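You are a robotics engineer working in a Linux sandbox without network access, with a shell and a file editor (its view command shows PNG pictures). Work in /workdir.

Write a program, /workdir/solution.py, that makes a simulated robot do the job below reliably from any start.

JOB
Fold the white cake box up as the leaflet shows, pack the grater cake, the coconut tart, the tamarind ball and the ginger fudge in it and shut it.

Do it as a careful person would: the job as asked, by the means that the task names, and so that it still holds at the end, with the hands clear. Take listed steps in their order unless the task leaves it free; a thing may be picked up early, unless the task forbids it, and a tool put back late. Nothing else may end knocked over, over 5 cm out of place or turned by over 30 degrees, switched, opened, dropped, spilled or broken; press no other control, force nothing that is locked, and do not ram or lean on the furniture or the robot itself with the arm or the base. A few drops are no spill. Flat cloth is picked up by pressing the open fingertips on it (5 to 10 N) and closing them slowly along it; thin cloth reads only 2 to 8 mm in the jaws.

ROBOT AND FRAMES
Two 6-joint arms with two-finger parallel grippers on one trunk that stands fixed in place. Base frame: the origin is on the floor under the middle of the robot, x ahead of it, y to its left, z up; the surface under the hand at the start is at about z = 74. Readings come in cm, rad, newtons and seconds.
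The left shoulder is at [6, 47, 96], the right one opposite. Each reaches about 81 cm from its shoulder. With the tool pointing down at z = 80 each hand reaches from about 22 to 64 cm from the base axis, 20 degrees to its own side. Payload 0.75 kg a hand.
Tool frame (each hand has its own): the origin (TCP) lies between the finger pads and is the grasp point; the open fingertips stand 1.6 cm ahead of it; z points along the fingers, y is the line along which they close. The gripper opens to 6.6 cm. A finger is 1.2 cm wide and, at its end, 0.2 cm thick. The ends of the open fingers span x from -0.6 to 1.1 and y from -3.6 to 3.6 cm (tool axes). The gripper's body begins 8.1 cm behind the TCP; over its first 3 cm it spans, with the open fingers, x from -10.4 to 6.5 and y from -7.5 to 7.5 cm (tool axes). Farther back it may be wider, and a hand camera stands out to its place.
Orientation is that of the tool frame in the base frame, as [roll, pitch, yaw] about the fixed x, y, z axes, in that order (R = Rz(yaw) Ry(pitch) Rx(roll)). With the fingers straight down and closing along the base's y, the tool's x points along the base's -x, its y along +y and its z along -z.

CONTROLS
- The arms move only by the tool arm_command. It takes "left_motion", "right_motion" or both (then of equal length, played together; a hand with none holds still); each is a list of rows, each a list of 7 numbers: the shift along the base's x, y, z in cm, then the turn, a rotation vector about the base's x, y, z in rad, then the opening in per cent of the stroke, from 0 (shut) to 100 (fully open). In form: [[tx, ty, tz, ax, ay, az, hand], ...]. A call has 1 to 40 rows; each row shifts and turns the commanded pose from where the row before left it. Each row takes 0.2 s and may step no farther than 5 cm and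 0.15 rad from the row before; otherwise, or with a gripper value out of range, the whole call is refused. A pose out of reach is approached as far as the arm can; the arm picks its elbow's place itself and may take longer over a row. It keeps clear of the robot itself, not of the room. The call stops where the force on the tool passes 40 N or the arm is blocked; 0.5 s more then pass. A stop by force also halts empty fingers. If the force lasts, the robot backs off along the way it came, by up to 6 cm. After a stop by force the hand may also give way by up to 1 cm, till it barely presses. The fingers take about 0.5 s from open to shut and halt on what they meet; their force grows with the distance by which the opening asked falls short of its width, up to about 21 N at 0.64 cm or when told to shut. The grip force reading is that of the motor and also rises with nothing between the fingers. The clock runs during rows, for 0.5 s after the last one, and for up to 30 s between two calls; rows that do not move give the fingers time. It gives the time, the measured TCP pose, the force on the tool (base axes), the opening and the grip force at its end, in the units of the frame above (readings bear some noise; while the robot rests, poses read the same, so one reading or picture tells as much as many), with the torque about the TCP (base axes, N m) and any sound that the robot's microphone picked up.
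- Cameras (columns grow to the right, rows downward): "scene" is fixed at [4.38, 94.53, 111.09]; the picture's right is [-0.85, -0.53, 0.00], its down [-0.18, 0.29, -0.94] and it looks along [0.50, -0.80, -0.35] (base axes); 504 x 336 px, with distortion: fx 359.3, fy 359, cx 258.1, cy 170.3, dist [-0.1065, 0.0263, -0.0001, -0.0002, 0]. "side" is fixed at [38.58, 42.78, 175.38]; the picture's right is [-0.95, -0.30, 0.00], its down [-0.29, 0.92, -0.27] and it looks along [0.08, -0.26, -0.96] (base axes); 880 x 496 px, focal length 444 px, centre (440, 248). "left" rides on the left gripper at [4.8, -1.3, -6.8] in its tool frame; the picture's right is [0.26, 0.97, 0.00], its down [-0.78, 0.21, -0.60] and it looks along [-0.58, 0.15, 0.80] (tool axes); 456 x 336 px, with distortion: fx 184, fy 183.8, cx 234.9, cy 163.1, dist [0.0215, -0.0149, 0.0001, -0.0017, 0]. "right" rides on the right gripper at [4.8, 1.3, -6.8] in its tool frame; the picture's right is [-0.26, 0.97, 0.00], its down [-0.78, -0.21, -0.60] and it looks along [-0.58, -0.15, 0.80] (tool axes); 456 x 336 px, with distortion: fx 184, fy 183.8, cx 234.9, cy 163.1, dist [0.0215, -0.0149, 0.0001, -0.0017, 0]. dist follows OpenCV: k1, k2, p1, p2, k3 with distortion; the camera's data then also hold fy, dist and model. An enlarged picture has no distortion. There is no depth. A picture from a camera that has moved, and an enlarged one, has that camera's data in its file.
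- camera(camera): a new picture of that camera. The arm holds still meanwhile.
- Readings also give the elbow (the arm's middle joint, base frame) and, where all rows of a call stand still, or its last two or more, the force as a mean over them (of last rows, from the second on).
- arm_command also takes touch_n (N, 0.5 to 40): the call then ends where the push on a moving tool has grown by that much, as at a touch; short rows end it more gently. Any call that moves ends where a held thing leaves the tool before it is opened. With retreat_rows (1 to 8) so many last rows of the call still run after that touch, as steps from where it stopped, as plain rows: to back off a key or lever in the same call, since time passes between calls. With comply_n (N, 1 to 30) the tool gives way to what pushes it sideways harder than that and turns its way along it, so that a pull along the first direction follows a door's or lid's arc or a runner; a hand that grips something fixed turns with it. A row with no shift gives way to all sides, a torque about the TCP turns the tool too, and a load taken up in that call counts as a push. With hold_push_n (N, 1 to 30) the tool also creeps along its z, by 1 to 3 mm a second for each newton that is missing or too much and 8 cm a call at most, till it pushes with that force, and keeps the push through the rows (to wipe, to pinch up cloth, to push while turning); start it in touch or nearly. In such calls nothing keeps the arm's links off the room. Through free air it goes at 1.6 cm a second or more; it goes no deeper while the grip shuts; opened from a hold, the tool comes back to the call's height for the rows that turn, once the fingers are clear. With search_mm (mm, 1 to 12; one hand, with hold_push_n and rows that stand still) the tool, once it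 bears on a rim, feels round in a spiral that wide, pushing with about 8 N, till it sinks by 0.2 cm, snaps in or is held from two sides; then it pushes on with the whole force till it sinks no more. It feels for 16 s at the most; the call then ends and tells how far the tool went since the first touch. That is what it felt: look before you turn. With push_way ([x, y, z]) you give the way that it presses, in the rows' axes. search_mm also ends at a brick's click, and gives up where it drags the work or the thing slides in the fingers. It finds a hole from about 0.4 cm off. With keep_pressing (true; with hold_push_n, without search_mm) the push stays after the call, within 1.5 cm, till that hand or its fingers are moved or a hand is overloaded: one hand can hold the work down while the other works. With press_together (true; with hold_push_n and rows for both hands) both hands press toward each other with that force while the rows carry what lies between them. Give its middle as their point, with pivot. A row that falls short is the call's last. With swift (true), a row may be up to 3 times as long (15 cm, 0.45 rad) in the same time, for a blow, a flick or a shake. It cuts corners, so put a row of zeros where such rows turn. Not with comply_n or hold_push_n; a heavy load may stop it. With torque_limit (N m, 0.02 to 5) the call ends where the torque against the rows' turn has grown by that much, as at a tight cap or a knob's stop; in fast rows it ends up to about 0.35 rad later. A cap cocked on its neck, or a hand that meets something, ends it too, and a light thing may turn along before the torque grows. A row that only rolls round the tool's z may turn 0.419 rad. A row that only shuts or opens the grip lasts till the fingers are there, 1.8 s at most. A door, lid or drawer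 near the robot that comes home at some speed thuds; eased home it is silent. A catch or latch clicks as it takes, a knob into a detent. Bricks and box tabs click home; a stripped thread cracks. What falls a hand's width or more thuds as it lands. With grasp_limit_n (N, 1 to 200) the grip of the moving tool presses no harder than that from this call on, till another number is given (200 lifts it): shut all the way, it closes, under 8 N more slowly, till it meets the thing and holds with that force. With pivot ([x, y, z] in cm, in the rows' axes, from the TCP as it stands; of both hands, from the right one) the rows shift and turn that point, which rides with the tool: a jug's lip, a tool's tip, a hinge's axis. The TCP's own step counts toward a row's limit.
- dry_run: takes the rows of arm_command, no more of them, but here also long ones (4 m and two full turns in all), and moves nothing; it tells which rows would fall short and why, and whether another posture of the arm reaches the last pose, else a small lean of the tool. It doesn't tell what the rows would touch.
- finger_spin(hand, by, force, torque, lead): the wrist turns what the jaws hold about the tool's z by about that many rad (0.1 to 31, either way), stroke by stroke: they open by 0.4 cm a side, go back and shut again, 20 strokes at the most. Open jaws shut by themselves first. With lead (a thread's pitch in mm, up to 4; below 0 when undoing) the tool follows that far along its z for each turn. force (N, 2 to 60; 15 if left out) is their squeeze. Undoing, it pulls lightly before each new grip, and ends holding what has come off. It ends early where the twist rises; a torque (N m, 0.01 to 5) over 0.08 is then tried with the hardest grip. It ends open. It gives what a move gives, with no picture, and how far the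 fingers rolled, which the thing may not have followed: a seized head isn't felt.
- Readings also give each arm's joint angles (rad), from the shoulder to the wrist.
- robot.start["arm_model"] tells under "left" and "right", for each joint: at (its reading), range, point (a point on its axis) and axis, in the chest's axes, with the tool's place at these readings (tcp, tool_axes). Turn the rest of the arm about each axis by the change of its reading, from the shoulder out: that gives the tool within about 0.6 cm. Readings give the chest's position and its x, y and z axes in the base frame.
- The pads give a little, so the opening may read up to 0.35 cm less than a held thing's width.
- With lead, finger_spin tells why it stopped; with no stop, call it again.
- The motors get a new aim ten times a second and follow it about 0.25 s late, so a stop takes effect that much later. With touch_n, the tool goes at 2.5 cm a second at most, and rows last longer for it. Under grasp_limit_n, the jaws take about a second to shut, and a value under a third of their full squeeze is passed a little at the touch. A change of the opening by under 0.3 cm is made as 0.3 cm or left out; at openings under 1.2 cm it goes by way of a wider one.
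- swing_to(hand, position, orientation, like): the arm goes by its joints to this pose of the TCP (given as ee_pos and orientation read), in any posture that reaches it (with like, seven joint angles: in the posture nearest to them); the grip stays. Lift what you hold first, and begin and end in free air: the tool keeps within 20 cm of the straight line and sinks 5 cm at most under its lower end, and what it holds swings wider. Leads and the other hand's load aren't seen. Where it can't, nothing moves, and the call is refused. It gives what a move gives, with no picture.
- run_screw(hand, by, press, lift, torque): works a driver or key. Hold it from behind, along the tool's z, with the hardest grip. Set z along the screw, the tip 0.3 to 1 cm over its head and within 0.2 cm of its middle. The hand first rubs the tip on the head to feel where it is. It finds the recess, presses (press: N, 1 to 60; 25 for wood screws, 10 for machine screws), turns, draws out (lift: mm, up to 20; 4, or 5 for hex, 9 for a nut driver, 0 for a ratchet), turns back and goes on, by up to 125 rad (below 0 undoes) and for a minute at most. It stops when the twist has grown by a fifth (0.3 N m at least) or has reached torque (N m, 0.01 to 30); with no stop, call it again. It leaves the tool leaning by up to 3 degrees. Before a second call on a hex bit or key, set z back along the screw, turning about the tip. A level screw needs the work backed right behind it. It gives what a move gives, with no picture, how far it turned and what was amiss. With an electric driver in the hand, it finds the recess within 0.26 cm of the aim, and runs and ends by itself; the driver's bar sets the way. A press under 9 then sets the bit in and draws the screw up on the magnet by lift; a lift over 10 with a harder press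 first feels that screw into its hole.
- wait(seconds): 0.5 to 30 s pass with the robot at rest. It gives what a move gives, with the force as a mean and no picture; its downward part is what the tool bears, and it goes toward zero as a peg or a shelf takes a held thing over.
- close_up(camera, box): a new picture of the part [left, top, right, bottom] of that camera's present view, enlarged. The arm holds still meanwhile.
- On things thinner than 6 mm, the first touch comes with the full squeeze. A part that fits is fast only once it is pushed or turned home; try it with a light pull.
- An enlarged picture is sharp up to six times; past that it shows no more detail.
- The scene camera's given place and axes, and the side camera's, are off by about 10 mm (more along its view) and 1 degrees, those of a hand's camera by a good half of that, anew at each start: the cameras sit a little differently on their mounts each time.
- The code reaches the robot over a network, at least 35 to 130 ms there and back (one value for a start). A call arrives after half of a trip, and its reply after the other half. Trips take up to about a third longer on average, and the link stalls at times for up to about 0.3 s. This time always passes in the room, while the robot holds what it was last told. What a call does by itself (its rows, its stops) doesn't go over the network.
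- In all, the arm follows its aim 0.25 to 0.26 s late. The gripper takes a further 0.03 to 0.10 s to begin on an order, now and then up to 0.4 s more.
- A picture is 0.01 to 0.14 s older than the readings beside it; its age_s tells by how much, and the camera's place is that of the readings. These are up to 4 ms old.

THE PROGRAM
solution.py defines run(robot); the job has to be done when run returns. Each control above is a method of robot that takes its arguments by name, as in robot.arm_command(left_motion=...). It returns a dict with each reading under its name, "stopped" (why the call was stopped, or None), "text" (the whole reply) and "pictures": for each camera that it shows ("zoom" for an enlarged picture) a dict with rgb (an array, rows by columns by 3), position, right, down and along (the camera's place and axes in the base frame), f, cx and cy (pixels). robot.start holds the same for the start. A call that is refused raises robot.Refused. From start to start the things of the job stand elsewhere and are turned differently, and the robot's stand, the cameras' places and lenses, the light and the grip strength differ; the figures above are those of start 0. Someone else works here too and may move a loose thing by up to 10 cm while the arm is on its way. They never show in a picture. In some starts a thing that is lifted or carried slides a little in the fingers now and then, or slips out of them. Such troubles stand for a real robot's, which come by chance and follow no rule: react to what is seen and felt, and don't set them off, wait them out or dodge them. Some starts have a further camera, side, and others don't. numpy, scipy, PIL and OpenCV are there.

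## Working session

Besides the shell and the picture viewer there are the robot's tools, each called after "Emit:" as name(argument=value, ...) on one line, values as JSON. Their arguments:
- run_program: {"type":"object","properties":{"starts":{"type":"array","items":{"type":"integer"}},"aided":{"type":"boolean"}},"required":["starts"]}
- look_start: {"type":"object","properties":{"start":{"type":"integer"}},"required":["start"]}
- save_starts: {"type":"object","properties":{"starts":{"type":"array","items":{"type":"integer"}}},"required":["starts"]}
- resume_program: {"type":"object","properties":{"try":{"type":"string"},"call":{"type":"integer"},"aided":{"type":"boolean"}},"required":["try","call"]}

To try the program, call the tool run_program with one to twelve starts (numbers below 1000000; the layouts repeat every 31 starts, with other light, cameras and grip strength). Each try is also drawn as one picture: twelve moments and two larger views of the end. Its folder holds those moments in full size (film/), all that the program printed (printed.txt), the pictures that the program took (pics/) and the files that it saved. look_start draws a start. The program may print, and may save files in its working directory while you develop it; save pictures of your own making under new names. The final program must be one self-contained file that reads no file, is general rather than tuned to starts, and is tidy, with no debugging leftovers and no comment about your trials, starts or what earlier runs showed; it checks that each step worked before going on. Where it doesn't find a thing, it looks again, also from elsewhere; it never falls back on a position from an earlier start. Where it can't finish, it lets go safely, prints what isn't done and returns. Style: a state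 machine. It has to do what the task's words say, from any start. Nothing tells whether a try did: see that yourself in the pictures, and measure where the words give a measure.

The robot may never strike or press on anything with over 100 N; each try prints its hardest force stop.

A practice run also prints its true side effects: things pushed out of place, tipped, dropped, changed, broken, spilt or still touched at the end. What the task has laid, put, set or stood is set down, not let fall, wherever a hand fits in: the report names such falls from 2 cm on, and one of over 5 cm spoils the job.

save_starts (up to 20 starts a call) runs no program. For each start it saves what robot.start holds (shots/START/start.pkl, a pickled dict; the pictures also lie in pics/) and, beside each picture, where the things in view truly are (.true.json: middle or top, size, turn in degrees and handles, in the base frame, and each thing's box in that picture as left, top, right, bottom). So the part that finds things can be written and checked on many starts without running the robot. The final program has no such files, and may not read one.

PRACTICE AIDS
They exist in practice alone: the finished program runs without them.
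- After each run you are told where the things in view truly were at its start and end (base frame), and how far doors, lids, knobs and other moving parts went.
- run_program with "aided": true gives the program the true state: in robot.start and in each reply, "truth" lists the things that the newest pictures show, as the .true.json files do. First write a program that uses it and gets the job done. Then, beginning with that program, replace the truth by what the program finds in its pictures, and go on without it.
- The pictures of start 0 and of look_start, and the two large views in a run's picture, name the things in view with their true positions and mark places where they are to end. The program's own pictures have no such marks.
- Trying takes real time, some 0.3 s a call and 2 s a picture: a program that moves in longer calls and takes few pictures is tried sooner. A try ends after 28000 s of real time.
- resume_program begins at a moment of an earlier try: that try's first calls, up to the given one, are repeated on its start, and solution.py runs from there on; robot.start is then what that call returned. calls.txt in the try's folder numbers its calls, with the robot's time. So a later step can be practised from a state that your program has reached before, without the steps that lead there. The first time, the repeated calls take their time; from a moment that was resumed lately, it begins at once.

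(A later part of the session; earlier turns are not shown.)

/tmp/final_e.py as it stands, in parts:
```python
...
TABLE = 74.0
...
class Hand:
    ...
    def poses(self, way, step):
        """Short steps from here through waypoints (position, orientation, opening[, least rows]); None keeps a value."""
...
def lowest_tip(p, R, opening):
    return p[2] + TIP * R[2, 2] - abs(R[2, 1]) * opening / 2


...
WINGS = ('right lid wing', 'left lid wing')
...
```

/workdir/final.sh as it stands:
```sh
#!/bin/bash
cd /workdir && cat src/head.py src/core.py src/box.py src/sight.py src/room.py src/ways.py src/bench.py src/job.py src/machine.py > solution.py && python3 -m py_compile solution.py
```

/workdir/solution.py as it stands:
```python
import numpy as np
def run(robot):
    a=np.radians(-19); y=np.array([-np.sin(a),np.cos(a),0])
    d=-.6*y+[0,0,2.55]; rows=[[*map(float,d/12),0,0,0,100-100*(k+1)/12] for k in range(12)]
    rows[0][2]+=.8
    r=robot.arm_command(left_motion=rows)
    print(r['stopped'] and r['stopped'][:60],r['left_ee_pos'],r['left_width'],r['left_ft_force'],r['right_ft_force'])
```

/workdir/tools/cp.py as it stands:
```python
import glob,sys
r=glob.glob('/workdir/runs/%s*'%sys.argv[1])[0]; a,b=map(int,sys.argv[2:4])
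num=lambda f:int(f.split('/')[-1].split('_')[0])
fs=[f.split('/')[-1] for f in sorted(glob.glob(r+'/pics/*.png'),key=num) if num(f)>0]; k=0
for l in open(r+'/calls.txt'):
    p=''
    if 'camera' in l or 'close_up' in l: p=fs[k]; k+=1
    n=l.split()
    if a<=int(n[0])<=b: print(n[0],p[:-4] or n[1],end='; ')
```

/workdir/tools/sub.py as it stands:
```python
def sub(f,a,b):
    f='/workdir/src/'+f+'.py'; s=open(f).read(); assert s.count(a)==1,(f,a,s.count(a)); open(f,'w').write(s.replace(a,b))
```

```bash
cd /workdir; grep -n "lift_front\|roll_front" runs/233_start4016/out.txt; awk '/lift_front/{p=1} /roll_front/{p=0} p' runs/233_start4016/trace.txt | cut -c1-140; python3 tools/cp.py 232_start4016 290 375
```

```text
80:319 lift_front t474
86:343 roll_front t509
319 lift_front t474
320 21r r w6.60 (4.7 -42.2 21.6) (3.5 -35.7 21.5) F 7 12 0
321 7r l w0.00 (-0.4 4.6 7.1) F 2 1 4
324 0.89 0.2s (38.9 21.2 -11)
325 2r l w0.00 (0.1 4.5 7.2) F -8 4 1
l [-32, 10, 1] m0.37
326 3r l w0.00 (-0.2 4.5 1.7) F 3 -2 4
327 9rP l w0.00 (0.1 4.5 0.5) F -1 0 13
328 11r r w6.60 (-0.3 -20.7 6.6) (-0.3 -15.8 11.0) F 1 0 3 | l (0.1 4.5 0.5) -1 0 15
332 0.84 0.3s (39.1 21.0 -11)
333 2r r w6.60 (0.1 -20.6 7.0) (0.0 -15.6 11.4) F -6 -10 2 | l (-0.2 4.6 0.5) -2 0 16
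r [0, 0] m0.17
334 4r r w6.60 (0.0 -20.7 0.8) (-0.0 -15.8 5.2) F -3 -7 5 | l (-0.2 4.6 0.5) -2 0 15
335 6rP r w6.59 (0.1 -20.5 0.1) (0.1 -15.7 4.6) F -4 -11 10 | l (-0.1 4.6 0.5) -3 1 17
336 10rP r w6.60 (0.0 -18.4 0.1) (0.0 -13.5 4.6) F -4 -12 8 | l (-0.1 4.6 0.5) -2 2 16
337 26r r w6.60 (0.1 -7.9 6.6) (0.1 -2.9 10.9) F -3 -14 5 | l (-0.1 4.6 0.5) 2 0 16
338 9r r w6.60 (-0.3 -20.2 11.7) (-0.3 -15.4 16.2) F 5 12 -4 | l (-0.1 4.6 0.5) 1 0 16
339 6r l w0.00 (-0.2 4.5 11.8) F 0 1 -7
340 11r r w6.60 (5.1 -41.7 21.4) (3.8 -35.3 21.5) F -1 0 -5
343 0.89 1.2s (39.0 21.1 -11)  fwall=48/?
290 327_left; 291 328_right; 292 436.2; 293 437.6; 294 438.8; 295 441.0; 296 333_zoom; 297 334_zoom; 298 335_left; 299 336_right; 300 443.0; 301 444.2; 302 445.2; 303 447.4; 304 451.7; 305 343_zoom; 306 344_zoom; 307 345_left; 308 346_right; 309 453.4; 310 454.6; 311 455.6; 312 457.4; 313 465.6; 314 468.5; 315 469.7; 316 471.7; 317 355_zoom; 318 356_zoom; 319 357_left; 320 358_right; 321 476.0; 322 477.4; 323 482.2; 324 484.4; 325 364_zoom; 326 365_zoom; 327 366_left; 328 485.9; 329 487.1; 330 489.6; 331 495.2; 332 371_zoom; 333 372_zoom; 334 373_left; 335 374_right; 336 496.9; 337 498.1; 338 498.9; 339 499.7; 340 501.7; 341 504.1; 342 505.9; 343 512.0; 344 384_zoom; 345 385_zoom; 346 386_left; 347 518.2; 348 520.5; 349 389_zoom; 350 390_zoom; 351 391_left; 352 522.5; 353 523.9; 354 526.5; 355 532.1; 356 397_zoom; 357 398_zoom; 358 399_left; 359 400_right; 360 534.5; 361 535.9; 362 537.0; 363 538.8; 364 541.5; 365 547.3; 366 549.7; 367 551.5; 368 557.1; 369 410_zoom; 370 411_zoom; 371 412_left; 372 559.8; 373 562.4; 374 416_zoom; 375 417_zoom; 
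```

```bash
cd /workdir; python3 - <<'E'
import cv2,numpy as np
r='runs/232_start4016/pics/'
ims=[cv2.resize(cv2.imread(r+n+'.png'),(456,336)) for n in ('371_zoom','372_zoom','374_right','384_zoom','385_zoom','400_right')]
cv2.imwrite('view/a.png',np.vstack([np.hstack(ims[:3]),np.hstack(ims[3:])]))
E
grep -n "def scoop_way" -A14 src/ways.py; grep -n "def move_tray" -A24 src/job.py
```

```text
137:def scoop_way(box, sway, flip):
138-    """Under the edge of the flat front with the open fingers, up with it, and back. A bent front is propped up by its wall."""
139-    cut, length = Section(*box.crease('front wall'), sway, flip), 10.2
140-    if box.folds['wall top'] + box.folds['inner wall'] > 40:
141-        out = max(cut.local(box.at(0, -18.87, 0, 'inner wall'))[0], 5.2) + 2
142-        points = [(out + 2, 8), (out, .7), (4.6, .6)] + [polar(a, 4.1) + [.2, 0] for a in (20, 35, 50, 70, 92)]
143-        return [cut.at(point, 48, rows=3) for point in points + [(6, 5), (12, 11.5)]]
144-    points = [(length + 1.7, 7), (length + 1.7, .7)] + [polar(a, length) - polar(48, .9) for a in (9, 15, 25, 35, 47)]
145-    points += [polar(58, 9), polar(73, 8.4), polar(88, 7.8), polar(98, 7.5), (8, 6.5), (12, 11.5)]
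146-    return [cut.at(point, 42, 6.5, rows=2) for point in points]
147-
148-
149-def roll_way(box, sway, flip):
150-    """Astride the inner wall, shut on it, up with the front wall and on over the top."""
151-    cut = Section(*box.crease('front wall'), sway, flip)
438:    def move_tray(self, goal):
439-        """Slide the tray by a fingertip set in its middle."""
440-        right = self.right
441-
442-        def way(_, *variant):
443-            return slide_way(self.tray[0] + TRAY_FLOOR * UP, goal + TRAY_FLOOR * UP, *variant)
444-        self.withdraw(self.left)
445-        poses, _ = self.approach(right, way, self.presses(right, self.tray[0]), lambda: self.spot_tray(*self.glance()))
446-        self.home = self.home or self.tray
447-        self.slide(right, poses, 8)
448-        self.tray, self.sweets = (goal, self.tray[1]), {}
449-        self.survey()
450-        self.withdraw(right)
451-
452-    def seek(self, name):
453-        """Look for a sweet on the tray, in the box, between the two and round about."""
454-        for share, jitter in ((0, 2), (1, 2), (.5, 3), (0, 12), (1, 12), (.5, 18)):
455-            self.hover(self.tray[0] + share * (self.box.origin - self.tray[0]), 27, jitter)
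456-            if name in self.glance()[0]:
457-                return
458-
459-    def crowding(self, name, pose):
460-        """By how much the open fingers round a sweet lack room beside the others and the box's walls."""
461-        p, R, opening = pose
462-        tips = p + np.outer([-.5, .5], R[:, 1] * opening)
```

View /workdir/view/a.png

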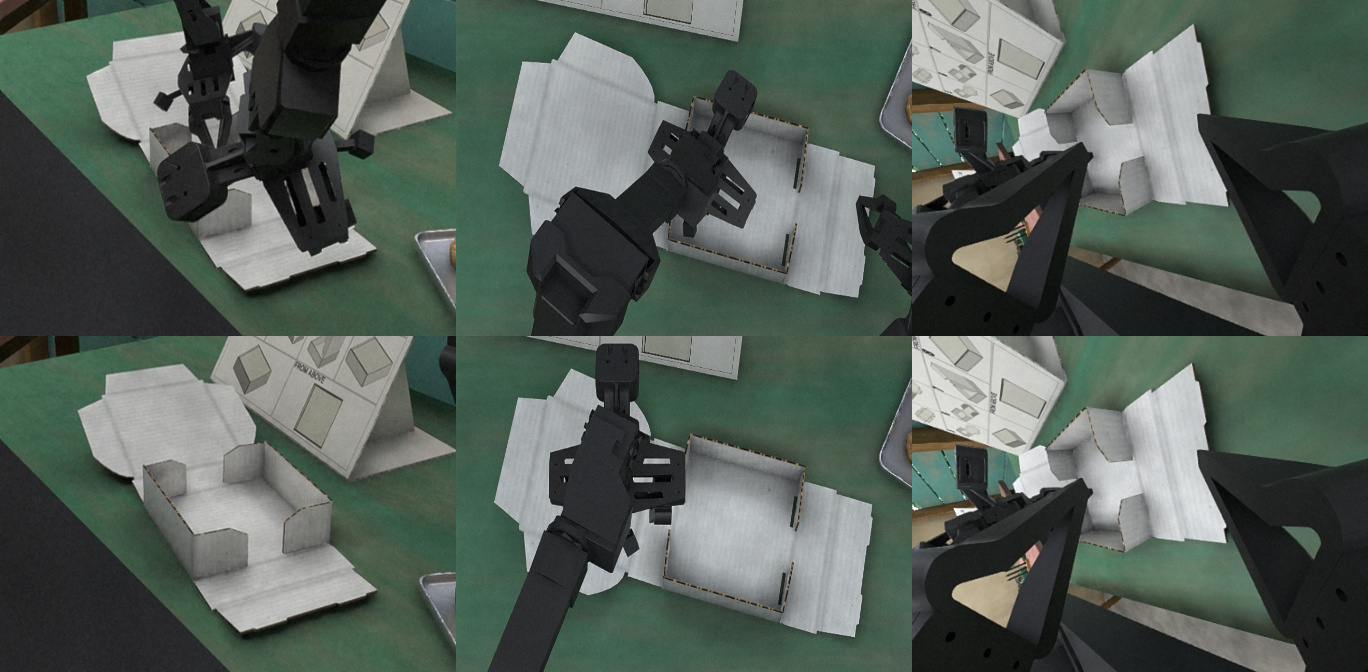

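```bash
cd /workdir; python3 - <<'E'
import sys; sys.path.insert(0,'tools')
from sub import sub
sub('job',"        if lowest_tip(*poses[2][:3]) < TABLE + .6:","        if name in WINGS and lowest_tip(*poses[2][:3]) < TABLE + .6:")
E
./final.sh; cp solution.py /tmp/final_f.py; rm -rf /tmp/src_f; cp -r src /tmp/src_f; diff /tmp/final_e.py solution.py; head -12 solution.py; grep -n "#" solution.py | grep -v -- "-----"
```

```text
1393c1393
<         if lowest_tip(*poses[2][:3]) < TABLE + .6:
---
>         if name in WINGS and lowest_tip(*poses[2][:3]) < TABLE + .6:
"""Fold the cake box as the leaflet shows, pack the four sweets in it and shut it.

A model of the box, with an angle for each crease, is fitted to the cameras' pictures after every step. From that
model the state machine (Machine) picks the first goal that is not yet met: sides and ears, the rolled front, the
lid's wings and flap, the back wall, the sweets, the lid. Lengths are in cm, folds and headings in degrees.
"""
import re
from collections import Counter, defaultdict
from contextlib import suppress
from functools import partial
from itertools import combinations, product

832:# name: (corners of its solid, log of red over green and of green over blue)
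1252:# How the front and the lid may stand after a step: name -> (angle, doubt)
```

Emit:
run_program(starts=[4030,4032,4034,4037,4038,4041,4043,4045,4048,4050,4053,4056])

```text
start 4030: the program ran to its end; ended at 970 s after 652 calls; force stops 0; side effects: none; picture: runs/238_start4030/film.png
truly, at the start (base frame, cm): white cake box middle [41.0, 19.7, 74.1], turned 17.0 degrees; grater cake middle [44.9, -8.3, 75.5], turned -69.0 degrees; white cake box inside top [41.0, 19.9, 74.3], turned 17.0 degrees; coconut tart middle [47.3, -15.9, 75.4], turned -73.0 degrees; tamarind ball middle [53.0, -5.8, 75.7], turned -73.0 degrees; ginger fudge middle [55.3, -13.4, 75.4], turned 7.0 degrees; new valve middle [40.0, -72.0, 75.0], turned -90.0 degrees; white cake box left side middle [30.9, 16.7, 74.1], turned to 0.0 degrees (shut 90.0, open 0.0); cracked valve middle [32.0, -63.0, 75.0], turned -90.0 degrees; white cake box back wall middle [37.9, 30.4, 74.1], turned to -0.0 degrees (shut 90.0, open 0.0); white cake box left back ear middle [27.7, 27.3, 74.1], turned to 0.0 degrees (shut 90.0, open 0.0); white cake box front wall middle [44.2, 9.1, 74.1], turned to -0.0 degrees (shut 90.0, open 0.0); white cake box left front ear middle [34.1, 5.9, 74.1], turned to -0.0 degrees (shut 90.0, open 0.0); white cake box right side middle [51.2, 22.8, 74.1], turned to 0.0 degrees (shut 90.0, open 0.0); white cake box wall top middle [45.0, 6.4, 74.1], turned to -0.0 degrees (shut 90.0, open 0.0); white cake box right back ear middle [48.0, 33.4, 74.1], turned to 0.0 degrees (shut 90.0, open 0.0)
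truly, at the end (base frame, cm): white cake box middle [36.4, 12.7, 74.1], turned -11.0 degrees; grater cake middle [39.7, 13.3, 75.4], turned -11.0 degrees; white cake box inside top [36.4, 12.8, 74.3], turned -11.0 degrees; ginger fudge middle [33.6, 15.2, 75.3], turned 79.0 degrees; white cake box left back ear middle [32.6, 21.9, 76.6], turned to 89.5 degrees (shut 90.0, open 0.0); cooling tray middle [50.1, -10.8, 74.6], turned -73.0 degrees; white cake box back wall middle [38.0, 21.3, 76.6], turned to 87.6 degrees (shut 90.0, open 0.0); white cake box wall top middle [34.8, 4.5, 79.1], turned to 86.7 degrees (shut 90.0, open 0.0); white cake box right back ear middle [43.3, 19.8, 76.6], turned to 89.6 degrees (shut 90.0, open 0.0); white cake box right front ear middle [39.9, 3.5, 76.6], turned to 89.6 degrees (shut 90.0, open 0.0); white cake box front wall middle [34.7, 4.1, 76.6], turned to 89.4 degrees (shut 90.0, open 0.0); white cake box inner wall middle [34.9, 4.8, 76.7], turned to 92.4 degrees (shut 90.0, open 0.0); white cake box lid flap middle [35.0, 5.3, 76.4], turned to 85.0 degrees (shut 90.0, open 0.0); white cake box lid middle [36.5, 13.4, 78.7], turned to 94.7 degrees (shut 90.0, open 0.0); white cake box left lid wing middle [29.3, 14.5, 76.8], turned to 102.1 degrees (shut 90.0, open 0.0); white cake box left front ear middle [29.7, 5.5, 76.6], turned to 89.6 degrees (shut 90.0, open 0.0)
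truly, parts that move: white cake box left side turns from 90 (shut) to 0 (open) degrees: 0 at the start, 0 to 158.9 on the way, 89.6 at the end; white cake box back wall turns from 90 (shut) to 0 (open) degrees: -0 at the start, -2.8 to 90.5 on the way, 87.6 at the end; white cake box left back ear turns from 90 (shut) to 0 (open) degrees: 0 at the start, -65.5 to 155.9 on the way, 89.5 at the end; white cake box front wall turns from 90 (shut) to 0 (open) degrees: -0 at the start, -5.7 to 90.7 on the way, 89.4 at the end; white cake box left front ear turns from 90 (shut) to 0 (open) degrees: -0 at the start, -65.2 to 157.7 on the way, 89.6 at the end; white cake box right side turns from 90 (shut) to 0 (open) degrees: 0 at the start, 0 to 146.8 on the way, 89.6 at the end; white cake box wall top turns from 90 (shut) to 0 (open) degrees: -0 at the start, -7.4 to 97.2 on the way, 86.7 at the end; white cake box right back ear turns from 90 (shut) to 0 (open) degrees: 0 at the start, -24.6 to 160.4 on the way, 89.6 at the end
lift_front: the right hand did not get to its pose
The box is folded, packed and shut.

start 4032: the program ran to its end; ended at 1023 s after 710 calls; force stops 0; side effects: none; picture: runs/238_start4032/film.png
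truly, at the start (base frame, cm): white cake box middle [37.5, 20.8, 74.1], turned -33.0 degrees; grater cake middle [46.3, -12.5, 75.5], turned 18.0 degrees; white cake box inside top [37.6, 21.0, 74.3], turned -33.0 degrees; coconut tart middle [54.0, -10.5, 75.4], turned 14.0 degrees; tamarind ball middle [44.2, -4.4, 75.7], turned 14.0 degrees; ginger fudge middle [51.9, -2.4, 75.4], turned 94.0 degrees; white cake box left side middle [28.6, 26.6, 74.1], turned to 0.0 degrees (shut 90.0, open 0.0); white cake box back wall middle [43.5, 30.2, 74.1], turned to -0.0 degrees (shut 90.0, open 0.0); white cake box front wall middle [31.5, 11.5, 74.1], turned to -0.0 degrees (shut 90.0, open 0.0); white cake box left back ear middle [34.6, 35.9, 74.1], turned to 0.0 degrees (shut 90.0, open 0.0); white cake box right side middle [46.5, 15.1, 74.1], turned to 0.0 degrees (shut 90.0, open 0.0); white cake box left front ear middle [22.5, 17.1, 74.1], turned to -0.0 degrees (shut 90.0, open 0.0); white cake box wall top middle [30.0, 9.1, 74.1], turned to -0.0 degrees (shut 90.0, open 0.0); white cake box right back ear middle [52.4, 24.4, 74.1], turned to 0.0 degrees (shut 90.0, open 0.0); white cake box inner wall middle [28.5, 6.8, 74.1], turned to 0.0 degrees (shut 90.0, open 0.0); white cake box right front ear middle [40.4, 5.6, 74.1], turned to -0.0 degrees (shut 90.0, open 0.0)
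truly, at the end (base frame, cm): white cake box middle [36.0, 13.4, 74.1], turned -14.0 degrees; white cake box inside top [36.0, 13.6, 74.3], turned -14.0 degrees; white cake box back wall middle [38.1, 21.9, 76.6], turned to 87.6 degrees (shut 90.0, open 0.0); cooling tray middle [49.0, -7.6, 74.6], turned 15.0 degrees; white cake box lid middle [36.1, 14.1, 78.7], turned to 94.7 degrees (shut 90.0, open 0.0); white cake box wall top middle [34.0, 5.3, 79.1], turned to 84.6 degrees (shut 90.0, open 0.0); white cake box left lid wing middle [29.0, 15.6, 76.8], turned to 101.8 degrees (shut 90.0, open 0.0); white cake box left side middle [28.0, 15.4, 76.6], turned to 89.6 degrees (shut 90.0, open 0.0); white cake box front wall middle [33.9, 5.0, 76.6], turned to 89.4 degrees (shut 90.0, open 0.0); white cake box inner wall middle [34.1, 5.7, 76.7], turned to 94.6 degrees (shut 90.0, open 0.0); white cake box lid flap middle [34.2, 6.1, 76.4], turned to 85.0 degrees (shut 90.0, open 0.0); white cake box right lid wing middle [43.2, 12.1, 76.8], turned to 101.9 degrees (shut 90.0, open 0.0); white cake box right side middle [43.9, 11.4, 76.6], turned to 89.6 degrees (shut 90.0, open 0.0); leaflet middle [73.5, 33.6, 87.3], turned -101.0 degrees
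truly, parts that move: white cake box left side turns from 90 (shut) to 0 (open) degrees: 0 at the start, 0 to 153.4 on the way, 89.6 at the end; white cake box back wall turns from 90 (shut) to 0 (open) degrees: -0 at the start, -2.7 to 90.5 on the way, 87.6 at the end; white cake box front wall turns from 90 (shut) to 0 (open) degrees: -0 at the start, -2.8 to 90.6 on the way, 89.4 at the end; white cake box left back ear turns from 90 (shut) to 0 (open) degrees: 0 at the start, -47.7 to 157.6 on the way, 89.5 at the end; white cake box right side turns from 90 (shut) to 0 (open) degrees: 0 at the start, 0 to 151.8 on the way, 89.6 at the end; white cake box left front ear turns from 90 (shut) to 0 (open) degrees: -0 at the start, -47.3 to 156 on the way, 89.6 at the end; white cake box wall top turns from 90 (shut) to 0 (open) degrees: -0 at the start, -4.6 to 97.3 on the way, 84.6 at the end; white cake box right back ear turns from 90 (shut) to 0 (open) degrees: 0 at the start, -41.7 to 160.1 on the way, 89.5 at the end
The box is folded, packed and shut.

start 4034: the program ran to its end; ended at 1016 s after 673 calls; force stops 0; side effects: none; picture: runs/238_start4034/film.png
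truly, at the start (base frame, cm): white cake box middle [47.5, 29.6, 74.1], turned -20.0 degrees; grater cake middle [51.9, -15.6, 75.5], turned -52.0 degrees; white cake box inside top [47.6, 29.7, 74.3], turned -20.0 degrees; coconut tart middle [56.4, -22.3, 75.4], turned -56.0 degrees; tamarind ball middle [58.9, -10.9, 75.7], turned -56.0 degrees; ginger fudge middle [63.4, -17.5, 75.4], turned 24.0 degrees; cracked valve middle [37.0, -63.0, 75.0], turned -90.0 degrees; new valve middle [45.0, -72.0, 75.0], turned -90.0 degrees; white cake box left front ear middle [33.7, 22.7, 74.1], turned to -0.0 degrees (shut 90.0, open 0.0); white cake box inner wall middle [41.7, 13.9, 74.1], turned to 0.0 degrees (shut 90.0, open 0.0); white cake box wall top middle [42.7, 16.5, 74.1], turned to -0.0 degrees (shut 90.0, open 0.0); white cake box front wall middle [43.7, 19.1, 74.1], turned to -0.0 degrees (shut 90.0, open 0.0); pump piston middle [60.0, -80.0, 81.9], turned -90.0 degrees; white cake box left side middle [37.5, 33.2, 74.1], turned to 0.0 degrees (shut 90.0, open 0.0); pump head plate middle [38.0, -97.0, 74.6], turned -90.0 degrees; white cake box right front ear middle [53.6, 15.4, 74.1], turned to -0.0 degrees (shut 90.0, open 0.0)
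truly, at the end (base frame, cm): white cake box middle [39.0, 11.1, 74.1], turned -12.0 degrees; grater cake middle [42.4, 12.3, 75.4], turned -12.0 degrees; white cake box inside top [39.0, 11.2, 74.3], turned -12.0 degrees; coconut tart middle [35.3, 8.2, 75.3], turned -27.0 degrees; tamarind ball middle [41.4, 7.0, 75.6], turned -27.0 degrees; ginger fudge middle [36.4, 14.6, 75.3], turned 78.0 degrees; white cake box left back ear middle [35.5, 20.4, 76.6], turned to 89.4 degrees (shut 90.0, open 0.0); white cake box wall top middle [37.2, 2.9, 79.1], turned to 85.3 degrees (shut 90.0, open 0.0); white cake box back wall middle [40.9, 19.6, 76.6], turned to 87.8 degrees (shut 90.0, open 0.0); white cake box front wall middle [37.1, 2.6, 76.6], turned to 89.4 degrees (shut 90.0, open 0.0); white cake box right front ear middle [42.3, 1.8, 76.6], turned to 89.6 degrees (shut 90.0, open 0.0); white cake box inner wall middle [37.3, 3.3, 76.7], turned to 93.8 degrees (shut 90.0, open 0.0); white cake box lid flap middle [37.4, 3.7, 76.4], turned to 85.2 degrees (shut 90.0, open 0.0); white cake box left front ear middle [32.1, 4.1, 76.6], turned to 89.6 degrees (shut 90.0, open 0.0); cooling tray middle [57.7, -16.6, 74.6], turned -56.0 degrees; white cake box right back ear middle [46.1, 18.1, 76.6], turned to 89.4 degrees (shut 90.0, open 0.0)
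truly, parts that move: white cake box left front ear turns from 90 (shut) to 0 (open) degrees: -0 at the start, -27.8 to 160.8 on the way, 89.6 at the end; white cake box inner wall turns from 90 (shut) to 0 (open) degrees: 0 at the start, -13.6 to 109.6 on the way, 93.8 at the end; white cake box wall top turns from 90 (shut) to 0 (open) degrees: -0 at the start, -6.3 to 97 on the way, 85.3 at the end; white cake box front wall turns from 90 (shut) to 0 (open) degrees: -0 at the start, -2.2 to 91.2 on the way, 89.4 at the end; white cake box left side turns from 90 (shut) to 0 (open) degrees: 0 at the start, 0 to 148.3 on the way, 89.6 at the end; white cake box right front ear turns from 90 (shut) to 0 (open) degrees: -0 at the start, -27.8 to 159.3 on the way, 89.6 at the end; white cake box left back ear turns from 90 (shut) to 0 (open) degrees: 0 at the start, -28.3 to 158.1 on the way, 89.4 at the end; white cake box left lid wing turns from 90 (shut) to 0 (open) degrees: 0 at the start, 0 to 172 on the way, 102 at the end
The box is folded, packed and shut.

start 4037: the program ran to its end; ended at 1031 s after 691 calls; force stops 0; side effects: none; picture: runs/238_start4037/film.png
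truly, at the start (base frame, cm): white cake box middle [51.6, 25.9, 74.1], turned 1.0 degrees; grater cake middle [45.7, -9.5, 75.5], turned -9.0 degrees; white cake box inside top [51.6, 26.1, 74.3], turned 1.0 degrees; coconut tart middle [53.5, -11.2, 75.4], turned -13.0 degrees; tamarind ball middle [47.6, -1.3, 75.7], turned -13.0 degrees; ginger fudge middle [55.4, -3.0, 75.4], turned 67.0 degrees; white cake box left side middle [41.0, 25.8, 74.1], turned to 0.0 degrees (shut 90.0, open 0.0); white cake box left front ear middle [41.2, 14.6, 74.1], turned to -0.0 degrees (shut 90.0, open 0.0); white cake box left back ear middle [40.9, 36.9, 74.1], turned to 0.0 degrees (shut 90.0, open 0.0); white cake box front wall middle [51.8, 14.8, 74.1], turned to -0.0 degrees (shut 90.0, open 0.0); white cake box wall top middle [51.8, 12.0, 74.1], turned to -0.0 degrees (shut 90.0, open 0.0); white cake box back wall middle [51.5, 37.0, 74.1], turned to -0.0 degrees (shut 90.0, open 0.0); white cake box inner wall middle [51.8, 9.3, 74.1], turned to 0.0 degrees (shut 90.0, open 0.0); cooling tray middle [50.5, -6.3, 74.6], turned -13.0 degrees; white cake box right side middle [62.3, 26.0, 74.1], turned to 0.0 degrees (shut 90.0, open 0.0); white cake box right front ear middle [62.4, 14.8, 74.1], turned to -0.0 degrees (shut 90.0, open 0.0)
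truly, at the end (base frame, cm): white cake box middle [45.1, 14.9, 74.1], turned -12.0 degrees; white cake box inside top [45.1, 15.0, 74.3], turned -12.0 degrees; white cake box left back ear middle [41.5, 24.1, 76.6], turned to 89.4 degrees (shut 90.0, open 0.0); cooling tray middle [49.5, -7.1, 74.6], turned -12.0 degrees; white cake box back wall middle [46.9, 23.4, 76.6], turned to 87.6 degrees (shut 90.0, open 0.0); white cake box left lid wing middle [38.0, 16.8, 76.8], turned to 101.7 degrees (shut 90.0, open 0.0); white cake box left side middle [37.1, 16.5, 76.6], turned to 89.8 degrees (shut 90.0, open 0.0); white cake box lid middle [45.3, 15.5, 78.7], turned to 94.7 degrees (shut 90.0, open 0.0); white cake box wall top middle [43.4, 6.7, 79.1], turned to 85.5 degrees (shut 90.0, open 0.0); white cake box front wall middle [43.4, 6.3, 76.6], turned to 89.4 degrees (shut 90.0, open 0.0); white cake box inner wall middle [43.5, 7.0, 76.7], turned to 93.6 degrees (shut 90.0, open 0.0); white cake box lid flap middle [43.6, 7.5, 76.4], turned to 85.0 degrees (shut 90.0, open 0.0); white cake box right lid wing middle [52.4, 13.8, 76.8], turned to 101.0 degrees (shut 90.0, open 0.0); white cake box right side middle [53.1, 13.2, 76.6], turned to 89.9 degrees (shut 90.0, open 0.0); cracked valve middle [42.0, -53.0, 75.0], turned -90.0 degrees
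truly, parts that move: white cake box left side turns from 90 (shut) to 0 (open) degrees: 0 at the start, 0 to 148.1 on the way, 89.8 at the end; white cake box left front ear turns from 90 (shut) to 0 (open) degrees: -0 at the start, -27.8 to 159.7 on the way, 89.6 at the end; white cake box left back ear turns from 90 (shut) to 0 (open) degrees: 0 at the start, -27.8 to 156 on the way, 89.4 at the end; white cake box front wall turns from 90 (shut) to 0 (open) degrees: -0 at the start, -6.5 to 91.2 on the way, 89.4 at the end; white cake box wall top turns from 90 (shut) to 0 (open) degrees: -0 at the start, -6.4 to 97.4 on the way, 85.5 at the end; white cake box back wall turns from 90 (shut) to 0 (open) degrees: -0 at the start, -2.7 to 90.5 on the way, 87.6 at the end; white cake box inner wall turns from 90 (shut) to 0 (open) degrees: 0 at the start, -13.6 to 109.1 on the way, 93.6 at the end; white cake box right side turns from 90 (shut) to 0 (open) degrees: 0 at the start, 0 to 149.9 on the way, 89.9 at the end
The box is folded, packed and shut.

start 4038: the program ran to its end; ended at 1016 s after 687 calls; force stops 0; side effects: none; picture: runs/238_start4038/film.png
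truly, at the start (base frame, cm): white cake box middle [41.5, 30.6, 74.1], turned 4.0 degrees; grater cake middle [48.4, 2.6, 75.5], turned -153.0 degrees; white cake box inside top [41.5, 30.7, 74.3], turned 4.0 degrees; coconut tart middle [41.1, -0.5, 75.4], turned -157.0 degrees; tamarind ball middle [51.7, -5.1, 75.7], turned -157.0 degrees; ginger fudge middle [44.3, -8.2, 75.4], turned -77.0 degrees; white cake box front wall middle [42.3, 19.5, 74.1], turned to -0.0 degrees (shut 90.0, open 0.0); white cake box left side middle [30.9, 29.9, 74.1], turned to 0.0 degrees (shut 90.0, open 0.0); white cake box wall top middle [42.4, 16.7, 74.1], turned to -0.0 degrees (shut 90.0, open 0.0); white cake box right side middle [52.1, 31.3, 74.1], turned to 0.0 degrees (shut 90.0, open 0.0); white cake box left front ear middle [31.7, 18.7, 74.1], turned to -0.0 degrees (shut 90.0, open 0.0); white cake box right front ear middle [52.8, 20.1, 74.1], turned to -0.0 degrees (shut 90.0, open 0.0); white cake box inner wall middle [42.6, 14.0, 74.1], turned to 0.0 degrees (shut 90.0, open 0.0); white cake box back wall middle [40.8, 41.7, 74.1], turned to -0.0 degrees (shut 90.0, open 0.0); white cake box left back ear middle [30.2, 40.9, 74.1], turned to 0.0 degrees (shut 90.0, open 0.0); white cake box right back ear middle [51.3, 42.3, 74.1], turned to 0.0 degrees (shut 90.0, open 0.0)
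truly, at the end (base frame, cm): white cake box middle [38.4, 19.4, 74.1], turned -13.0 degrees; white cake box inside top [38.4, 19.6, 74.3], turned -13.0 degrees; white cake box left back ear middle [35.0, 28.8, 76.6], turned to 89.4 degrees (shut 90.0, open 0.0); white cake box back wall middle [40.3, 28.0, 76.6], turned to 87.6 degrees (shut 90.0, open 0.0); white cake box lid middle [38.5, 20.1, 78.7], turned to 94.7 degrees (shut 90.0, open 0.0); white cake box left lid wing middle [31.3, 21.5, 76.8], turned to 101.9 degrees (shut 90.0, open 0.0); white cake box left side middle [30.4, 21.3, 76.6], turned to 89.6 degrees (shut 90.0, open 0.0); cooling tray middle [45.6, -2.8, 74.6], turned -158.0 degrees; white cake box right lid wing middle [45.6, 18.2, 76.8], turned to 101.8 degrees (shut 90.0, open 0.0); white cake box right side middle [46.3, 17.6, 76.6], turned to 89.6 degrees (shut 90.0, open 0.0); white cake box wall top middle [36.5, 11.3, 79.1], turned to 86.5 degrees (shut 90.0, open 0.0); white cake box lid flap middle [36.7, 12.1, 76.4], turned to 85.0 degrees (shut 90.0, open 0.0); white cake box inner wall middle [36.5, 11.7, 76.7], turned to 92.6 degrees (shut 90.0, open 0.0); white cake box front wall middle [36.4, 11.0, 76.6], turned to 89.4 degrees (shut 90.0, open 0.0)
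truly, parts that move: white cake box front wall turns from 90 (shut) to 0 (open) degrees: -0 at the start, -3.6 to 90.8 on the way, 89.4 at the end; white cake box left side turns from 90 (shut) to 0 (open) degrees: 0 at the start, 0 to 150.3 on the way, 89.6 at the end; white cake box wall top turns from 90 (shut) to 0 (open) degrees: -0 at the start, -6.1 to 97.4 on the way, 86.5 at the end; white cake box right side turns from 90 (shut) to 0 (open) degrees: 0 at the start, 0 to 146.8 on the way, 89.6 at the end; white cake box left front ear turns from 90 (shut) to 0 (open) degrees: -0 at the start, -36.3 to 160.9 on the way, 89.6 at the end; white cake box right front ear turns from 90 (shut) to 0 (open) degrees: -0 at the start, -24.9 to 157.3 on the way, 89.6 at the end; white cake box inner wall turns from 90 (shut) to 0 (open) degrees: 0 at the start, -12.3 to 107.5 on the way, 92.6 at the end; white cake box back wall turns from 90 (shut) to 0 (open) degrees: -0 at the start, -2.7 to 90.5 on the way, 87.6 at the end
The box is folded, packed and shut.

start 4041: the program ran to its end; ended at 1009 s after 686 calls; force stops 0; side effects: none; picture: runs/238_start4041/film.png
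truly, at the start (base frame, cm): white cake box middle [51.6, 41.8, 74.1], turned 10.0 degrees; grater cake middle [42.9, -8.3, 75.5], turned -16.0 degrees; white cake box inside top [51.5, 42.0, 74.3], turned 10.0 degrees; coconut tart middle [50.4, -11.1, 75.4], turned -20.0 degrees; tamarind ball middle [45.8, -0.5, 75.7], turned -20.0 degrees; ginger fudge middle [53.3, -3.2, 75.4], turned 60.0 degrees; white cake box left front ear middle [43.1, 28.9, 74.1], turned to -0.0 degrees (shut 90.0, open 0.0); cooling tray middle [48.1, -5.8, 74.6], turned -20.0 degrees; white cake box left side middle [41.1, 40.0, 74.1], turned to 0.0 degrees (shut 90.0, open 0.0); white cake box front wall middle [53.5, 30.9, 74.1], turned to -0.0 degrees (shut 90.0, open 0.0); white cake box wall top middle [54.0, 28.1, 74.1], turned to -0.0 degrees (shut 90.0, open 0.0); white cake box inner wall middle [54.4, 25.4, 74.1], turned to 0.0 degrees (shut 90.0, open 0.0); white cake box left back ear middle [39.2, 50.9, 74.1], turned to 0.0 degrees (shut 90.0, open 0.0); white cake box right front ear middle [63.9, 32.6, 74.1], turned to -0.0 degrees (shut 90.0, open 0.0); white cake box back wall middle [49.6, 52.8, 74.1], turned to -0.0 degrees (shut 90.0, open 0.0); white cake box right side middle [62.0, 43.7, 74.1], turned to 0.0 degrees (shut 90.0, open 0.0)
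truly, at the end (base frame, cm): white cake box middle [40.6, 17.4, 74.1], turned -14.0 degrees; white cake box inside top [40.7, 17.6, 74.3], turned -14.0 degrees; white cake box left back ear middle [37.4, 26.8, 76.6], turned to 89.4 degrees (shut 90.0, open 0.0); white cake box back wall middle [42.8, 25.9, 76.6], turned to 87.6 degrees (shut 90.0, open 0.0); white cake box left lid wing middle [33.6, 19.7, 76.8], turned to 99.2 degrees (shut 90.0, open 0.0); white cake box lid middle [40.8, 18.1, 78.7], turned to 94.7 degrees (shut 90.0, open 0.0); white cake box left side middle [32.7, 19.4, 76.6], turned to 89.8 degrees (shut 90.0, open 0.0); cooling tray middle [48.0, -5.9, 74.6], turned -20.0 degrees; white cake box right lid wing middle [47.8, 16.0, 76.8], turned to 101.9 degrees (shut 90.0, open 0.0); white cake box right side middle [48.5, 15.4, 76.6], turned to 89.6 degrees (shut 90.0, open 0.0); white cake box wall top middle [38.6, 9.3, 79.1], turned to 88.8 degrees (shut 90.0, open 0.0); white cake box lid flap middle [38.8, 10.1, 76.4], turned to 85.0 degrees (shut 90.0, open 0.0); white cake box front wall middle [38.5, 9.0, 76.6], turned to 89.4 degrees (shut 90.0, open 0.0); white cake box inner wall middle [38.7, 9.7, 76.6], turned to 90.4 degrees (shut 90.0, open 0.0); cracked valve middle [37.0, -53.0, 75.0], turned -90.0 degrees
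truly, parts that move: white cake box left front ear turns from 90 (shut) to 0 (open) degrees: -0 at the start, -43.9 to 158 on the way, 89.6 at the end; white cake box left side turns from 90 (shut) to 0 (open) degrees: 0 at the start, 0 to 152.4 on the way, 89.8 at the end; white cake box front wall turns from 90 (shut) to 0 (open) degrees: -0 at the start, -5.2 to 90.8 on the way, 89.4 at the end; white cake box wall top turns from 90 (shut) to 0 (open) degrees: -0 at the start, -7 to 97.4 on the way, 88.8 at the end; white cake box inner wall turns from 90 (shut) to 0 (open) degrees: 0 at the start, -11 to 108.8 on the way, 90.4 at the end; white cake box left back ear turns from 90 (shut) to 0 (open) degrees: 0 at the start, -44.4 to 156.2 on the way, 89.4 at the end; white cake box right front ear turns from 90 (shut) to 0 (open) degrees: -0 at the start, -25.5 to 158 on the way, 89.6 at the end; white cake box back wall turns from 90 (shut) to 0 (open) degrees: -0 at the start, -2.7 to 90.5 on the way, 87.6 at the end
The box is folded, packed and shut.

start 4043: the program ran to its end; ended at 1017 s after 671 calls; force stops 0; side effects: none; picture: runs/238_start4043/film.png
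truly, at the start (base frame, cm): white cake box middle [54.1, 34.4, 74.1], turned 2.0 degrees; grater cake middle [39.7, -0.9, 75.5], turned -48.0 degrees; white cake box inside top [54.1, 34.5, 74.3], turned 2.0 degrees; coconut tart middle [44.6, -7.2, 75.4], turned -52.0 degrees; tamarind ball middle [46.3, 4.3, 75.7], turned -52.0 degrees; ginger fudge middle [51.2, -2.0, 75.4], turned 28.0 degrees; white cake box left front ear middle [43.9, 22.8, 74.1], turned to -0.0 degrees (shut 90.0, open 0.0); white cake box left side middle [43.5, 34.0, 74.1], turned to 0.0 degrees (shut 90.0, open 0.0); cooling tray middle [45.5, -1.5, 74.6], turned -52.0 degrees; white cake box front wall middle [54.5, 23.2, 74.1], turned to -0.0 degrees (shut 90.0, open 0.0); white cake box wall top middle [54.6, 20.5, 74.1], turned to -0.0 degrees (shut 90.0, open 0.0); white cake box inner wall middle [54.6, 17.7, 74.1], turned to 0.0 degrees (shut 90.0, open 0.0); white cake box left back ear middle [43.2, 45.1, 74.1], turned to 0.0 degrees (shut 90.0, open 0.0); white cake box right front ear middle [65.1, 23.5, 74.1], turned to -0.0 degrees (shut 90.0, open 0.0); white cake box back wall middle [53.8, 45.5, 74.1], turned to -0.0 degrees (shut 90.0, open 0.0); white cake box right side middle [64.7, 34.7, 74.1], turned to 0.0 degrees (shut 90.0, open 0.0)
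truly, at the end (base frame, cm): white cake box middle [38.5, 21.8, 74.1], turned -13.0 degrees; white cake box inside top [38.6, 22.0, 74.3], turned -13.0 degrees; white cake box left back ear middle [35.1, 31.2, 76.6], turned to 89.5 degrees (shut 90.0, open 0.0); white cake box back wall middle [40.5, 30.4, 76.6], turned to 87.6 degrees (shut 90.0, open 0.0); white cake box lid middle [38.7, 22.5, 78.7], turned to 94.7 degrees (shut 90.0, open 0.0); white cake box left lid wing middle [31.5, 23.9, 76.8], turned to 101.9 degrees (shut 90.0, open 0.0); white cake box left side middle [30.6, 23.6, 76.6], turned to 89.6 degrees (shut 90.0, open 0.0); cooling tray middle [45.0, -1.7, 74.6], turned -52.0 degrees; white cake box right lid wing middle [45.8, 20.7, 76.8], turned to 102.0 degrees (shut 90.0, open 0.0); white cake box wall top middle [36.7, 13.7, 79.1], turned to 81.8 degrees (shut 90.0, open 0.0); white cake box right side middle [46.5, 20.0, 76.6], turned to 89.7 degrees (shut 90.0, open 0.0); white cake box lid flap middle [36.9, 14.5, 76.4], turned to 85.1 degrees (shut 90.0, open 0.0); white cake box inner wall middle [36.8, 14.1, 76.7], turned to 97.2 degrees (shut 90.0, open 0.0); white cake box front wall middle [36.6, 13.4, 76.6], turned to 89.5 degrees (shut 90.0, open 0.0)
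truly, parts that move: white cake box left front ear turns from 90 (shut) to 0 (open) degrees: -0 at the start, -57.2 to 156.7 on the way, 89.6 at the end; white cake box left side turns from 90 (shut) to 0 (open) degrees: 0 at the start, 0 to 156.2 on the way, 89.6 at the end; white cake box front wall turns from 90 (shut) to 0 (open) degrees: -0 at the start, -3.2 to 90.7 on the way, 89.5 at the end; white cake box wall top turns from 90 (shut) to 0 (open) degrees: -0 at the start, -6.6 to 97.1 on the way, 81.8 at the end; white cake box inner wall turns from 90 (shut) to 0 (open) degrees: 0 at the start, -11.7 to 109.1 on the way, 97.2 at the end; white cake box left back ear turns from 90 (shut) to 0 (open) degrees: 0 at the start, -57.6 to 157.3 on the way, 89.5 at the end; white cake box right front ear turns from 90 (shut) to 0 (open) degrees: -0 at the start, -28.2 to 158 on the way, 89.6 at the end; white cake box back wall turns from 90 (shut) to 0 (open) degrees: -0 at the start, -2.8 to 90.5 on the way, 87.6 at the end
The box is folded, packed and shut.

start 4045: the program ran to its end; ended at 1019 s after 670 calls; force stops 0; side effects: none; picture: runs/238_start4045/film.png
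truly, at the start (base frame, cm): white cake box middle [45.3, 21.4, 74.1], turned -8.0 degrees; grater cake middle [56.7, -7.9, 75.5], turned -102.0 degrees; white cake box inside top [45.3, 21.6, 74.3], turned -8.0 degrees; coconut tart middle [54.5, -15.6, 75.4], turned -106.0 degrees; tamarind ball middle [64.8, -10.2, 75.7], turned -106.0 degrees; ginger fudge middle [62.6, -17.9, 75.4], turned -26.0 degrees; white cake box left front ear middle [33.3, 11.7, 74.1], turned to -0.0 degrees (shut 90.0, open 0.0); white cake box left side middle [34.8, 22.9, 74.1], turned to 0.0 degrees (shut 90.0, open 0.0); white cake box front wall middle [43.8, 10.4, 74.1], turned to -0.0 degrees (shut 90.0, open 0.0); white cake box wall top middle [43.4, 7.6, 74.1], turned to -0.0 degrees (shut 90.0, open 0.0); white cake box inner wall middle [43.0, 4.9, 74.1], turned to 0.0 degrees (shut 90.0, open 0.0); white cake box left back ear middle [36.3, 33.8, 74.1], turned to 0.0 degrees (shut 90.0, open 0.0); white cake box back wall middle [46.8, 32.5, 74.1], turned to -0.0 degrees (shut 90.0, open 0.0); white cake box right front ear middle [54.3, 8.8, 74.1], turned to -0.0 degrees (shut 90.0, open 0.0); white cake box right side middle [55.8, 20.0, 74.1], turned to 0.0 degrees (shut 90.0, open 0.0); cooling tray middle [59.6, -12.9, 74.6], turned -106.0 degrees
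truly, at the end (base frame, cm): white cake box middle [38.6, 10.7, 74.1], turned -12.0 degrees; white cake box inside top [38.6, 10.9, 74.3], turned -12.0 degrees; white cake box left back ear middle [35.1, 20.0, 76.6], turned to 89.4 degrees (shut 90.0, open 0.0); white cake box wall top middle [36.8, 2.5, 79.1], turned to 87.1 degrees (shut 90.0, open 0.0); white cake box back wall middle [40.5, 19.3, 76.6], turned to 87.6 degrees (shut 90.0, open 0.0); white cake box front wall middle [36.7, 2.2, 76.6], turned to 89.4 degrees (shut 90.0, open 0.0); white cake box inner wall middle [36.9, 2.9, 76.7], turned to 92.0 degrees (shut 90.0, open 0.0); white cake box lid flap middle [37.0, 3.4, 76.4], turned to 85.0 degrees (shut 90.0, open 0.0); white cake box lid middle [38.7, 11.4, 78.7], turned to 94.7 degrees (shut 90.0, open 0.0); white cake box left lid wing middle [31.6, 12.7, 76.8], turned to 102.1 degrees (shut 90.0, open 0.0); white cake box left side middle [30.6, 12.4, 76.6], turned to 89.8 degrees (shut 90.0, open 0.0); cooling tray middle [59.1, -13.6, 74.6], turned -106.0 degrees; white cake box right side middle [46.6, 9.0, 76.6], turned to 89.6 degrees (shut 90.0, open 0.0); white cake box right lid wing middle [45.8, 9.6, 76.8], turned to 101.9 degrees (shut 90.0, open 0.0)
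truly, parts that move: white cake box left front ear turns from 90 (shut) to 0 (open) degrees: -0 at the start, -29.7 to 156.8 on the way, 89.6 at the end; white cake box left side turns from 90 (shut) to 0 (open) degrees: 0 at the start, 0 to 148.7 on the way, 89.8 at the end; white cake box front wall turns from 90 (shut) to 0 (open) degrees: -0 at the start, -7.2 to 90.7 on the way, 89.4 at the end; white cake box wall top turns from 90 (shut) to 0 (open) degrees: -0 at the start, -5.8 to 97.6 on the way, 87.1 at the end; white cake box inner wall turns from 90 (shut) to 0 (open) degrees: 0 at the start, -11.5 to 109.6 on the way, 92 at the end; white cake box left back ear turns from 90 (shut) to 0 (open) degrees: 0 at the start, -30.3 to 157.3 on the way, 89.4 at the end; white cake box back wall turns from 90 (shut) to 0 (open) degrees: -0 at the start, -2.7 to 90.5 on the way, 87.6 at the end; white cake box right front ear turns from 90 (shut) to 0 (open) degrees: -0 at the start, -27.8 to 157.5 on the way, 89.6 at the end
The box is folded, packed and shut.

start 4048: the program ran to its end; ended at 1116 s after 783 calls; force stops 0; side effects: none; picture: runs/238_start4048/film.png
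truly, at the start (base frame, cm): white cake box middle [52.9, 35.3, 74.1], turned -8.0 degrees; grater cake middle [52.9, 2.2, 75.5], turned -160.0 degrees; white cake box inside top [53.0, 35.5, 74.3], turned -8.0 degrees; coconut tart middle [45.2, 0.1, 75.4], turned -164.0 degrees; tamarind ball middle [55.2, -5.9, 75.7], turned -164.0 degrees; ginger fudge middle [47.5, -8.0, 75.4], turned -84.0 degrees; cooling tray middle [50.2, -2.9, 74.6], turned -164.0 degrees; white cake box left front ear middle [40.9, 25.7, 74.1], turned to -0.0 degrees (shut 90.0, open 0.0); white cake box left side middle [42.4, 36.8, 74.1], turned to 0.0 degrees (shut 90.0, open 0.0); white cake box front wall middle [51.4, 24.3, 74.1], turned to -0.0 degrees (shut 90.0, open 0.0); white cake box wall top middle [51.0, 21.5, 74.1], turned to -0.0 degrees (shut 90.0, open 0.0); white cake box inner wall middle [50.6, 18.8, 74.1], turned to 0.0 degrees (shut 90.0, open 0.0); white cake box left back ear middle [44.0, 47.8, 74.1], turned to 0.0 degrees (shut 90.0, open 0.0); white cake box right front ear middle [61.8, 22.7, 74.1], turned to -0.0 degrees (shut 90.0, open 0.0); white cake box back wall middle [54.5, 46.3, 74.1], turned to -0.0 degrees (shut 90.0, open 0.0); white cake box right side middle [63.5, 33.8, 74.1], turned to 0.0 degrees (shut 90.0, open 0.0)
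truly, at the end (base frame, cm): white cake box middle [43.8, 19.7, 74.1], turned -12.0 degrees; white cake box inside top [43.8, 19.9, 74.3], turned -12.0 degrees; white cake box left back ear middle [40.2, 29.0, 76.6], turned to 89.4 degrees (shut 90.0, open 0.0); white cake box back wall middle [45.6, 28.3, 76.6], turned to 87.6 degrees (shut 90.0, open 0.0); white cake box left lid wing middle [36.7, 21.7, 76.8], turned to 101.9 degrees (shut 90.0, open 0.0); white cake box left side middle [35.8, 21.4, 76.6], turned to 89.6 degrees (shut 90.0, open 0.0); white cake box lid middle [43.9, 20.4, 78.7], turned to 94.7 degrees (shut 90.0, open 0.0); cooling tray middle [49.5, -2.7, 74.6], turned -164.0 degrees; white cake box wall top middle [42.1, 11.6, 79.1], turned to 83.3 degrees (shut 90.0, open 0.0); white cake box right lid wing middle [51.1, 18.7, 76.8], turned to 100.8 degrees (shut 90.0, open 0.0); white cake box right side middle [51.7, 18.1, 76.6], turned to 90.2 degrees (shut 90.0, open 0.0); white cake box lid flap middle [42.2, 12.4, 76.4], turned to 85.0 degrees (shut 90.0, open 0.0); white cake box inner wall middle [42.1, 11.9, 76.7], turned to 95.8 degrees (shut 90.0, open 0.0); white cake box front wall middle [42.0, 11.2, 76.6], turned to 89.5 degrees (shut 90.0, open 0.0); cracked valve middle [42.0, -53.0, 75.0], turned -90.0 degrees
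truly, parts that move: white cake box left front ear turns from 90 (shut) to 0 (open) degrees: -0 at the start, -30.7 to 157 on the way, 89.6 at the end; white cake box left side turns from 90 (shut) to 0 (open) degrees: 0 at the start, 0 to 149 on the way, 89.6 at the end; white cake box front wall turns from 90 (shut) to 0 (open) degrees: -0 at the start, -2.7 to 90.6 on the way, 89.5 at the end; white cake box wall top turns from 90 (shut) to 0 (open) degrees: -0 at the start, -6.9 to 97.3 on the way, 83.3 at the end; white cake box inner wall turns from 90 (shut) to 0 (open) degrees: 0 at the start, -11.4 to 109.6 on the way, 95.8 at the end; white cake box left back ear turns from 90 (shut) to 0 (open) degrees: 0 at the start, -31.3 to 157.8 on the way, 89.4 at the end; white cake box right front ear turns from 90 (shut) to 0 (open) degrees: -0 at the start, -42.8 to 160.6 on the way, 89.6 at the end; white cake box back wall turns from 90 (shut) to 0 (open) degrees: -0 at the start, -2.7 to 90.5 on the way, 87.6 at the end
The box is folded, packed and shut.

start 4050: the program ran to its end; ended at 979 s after 666 calls; force stops 0; side effects: none; picture: runs/238_start4050/film.png
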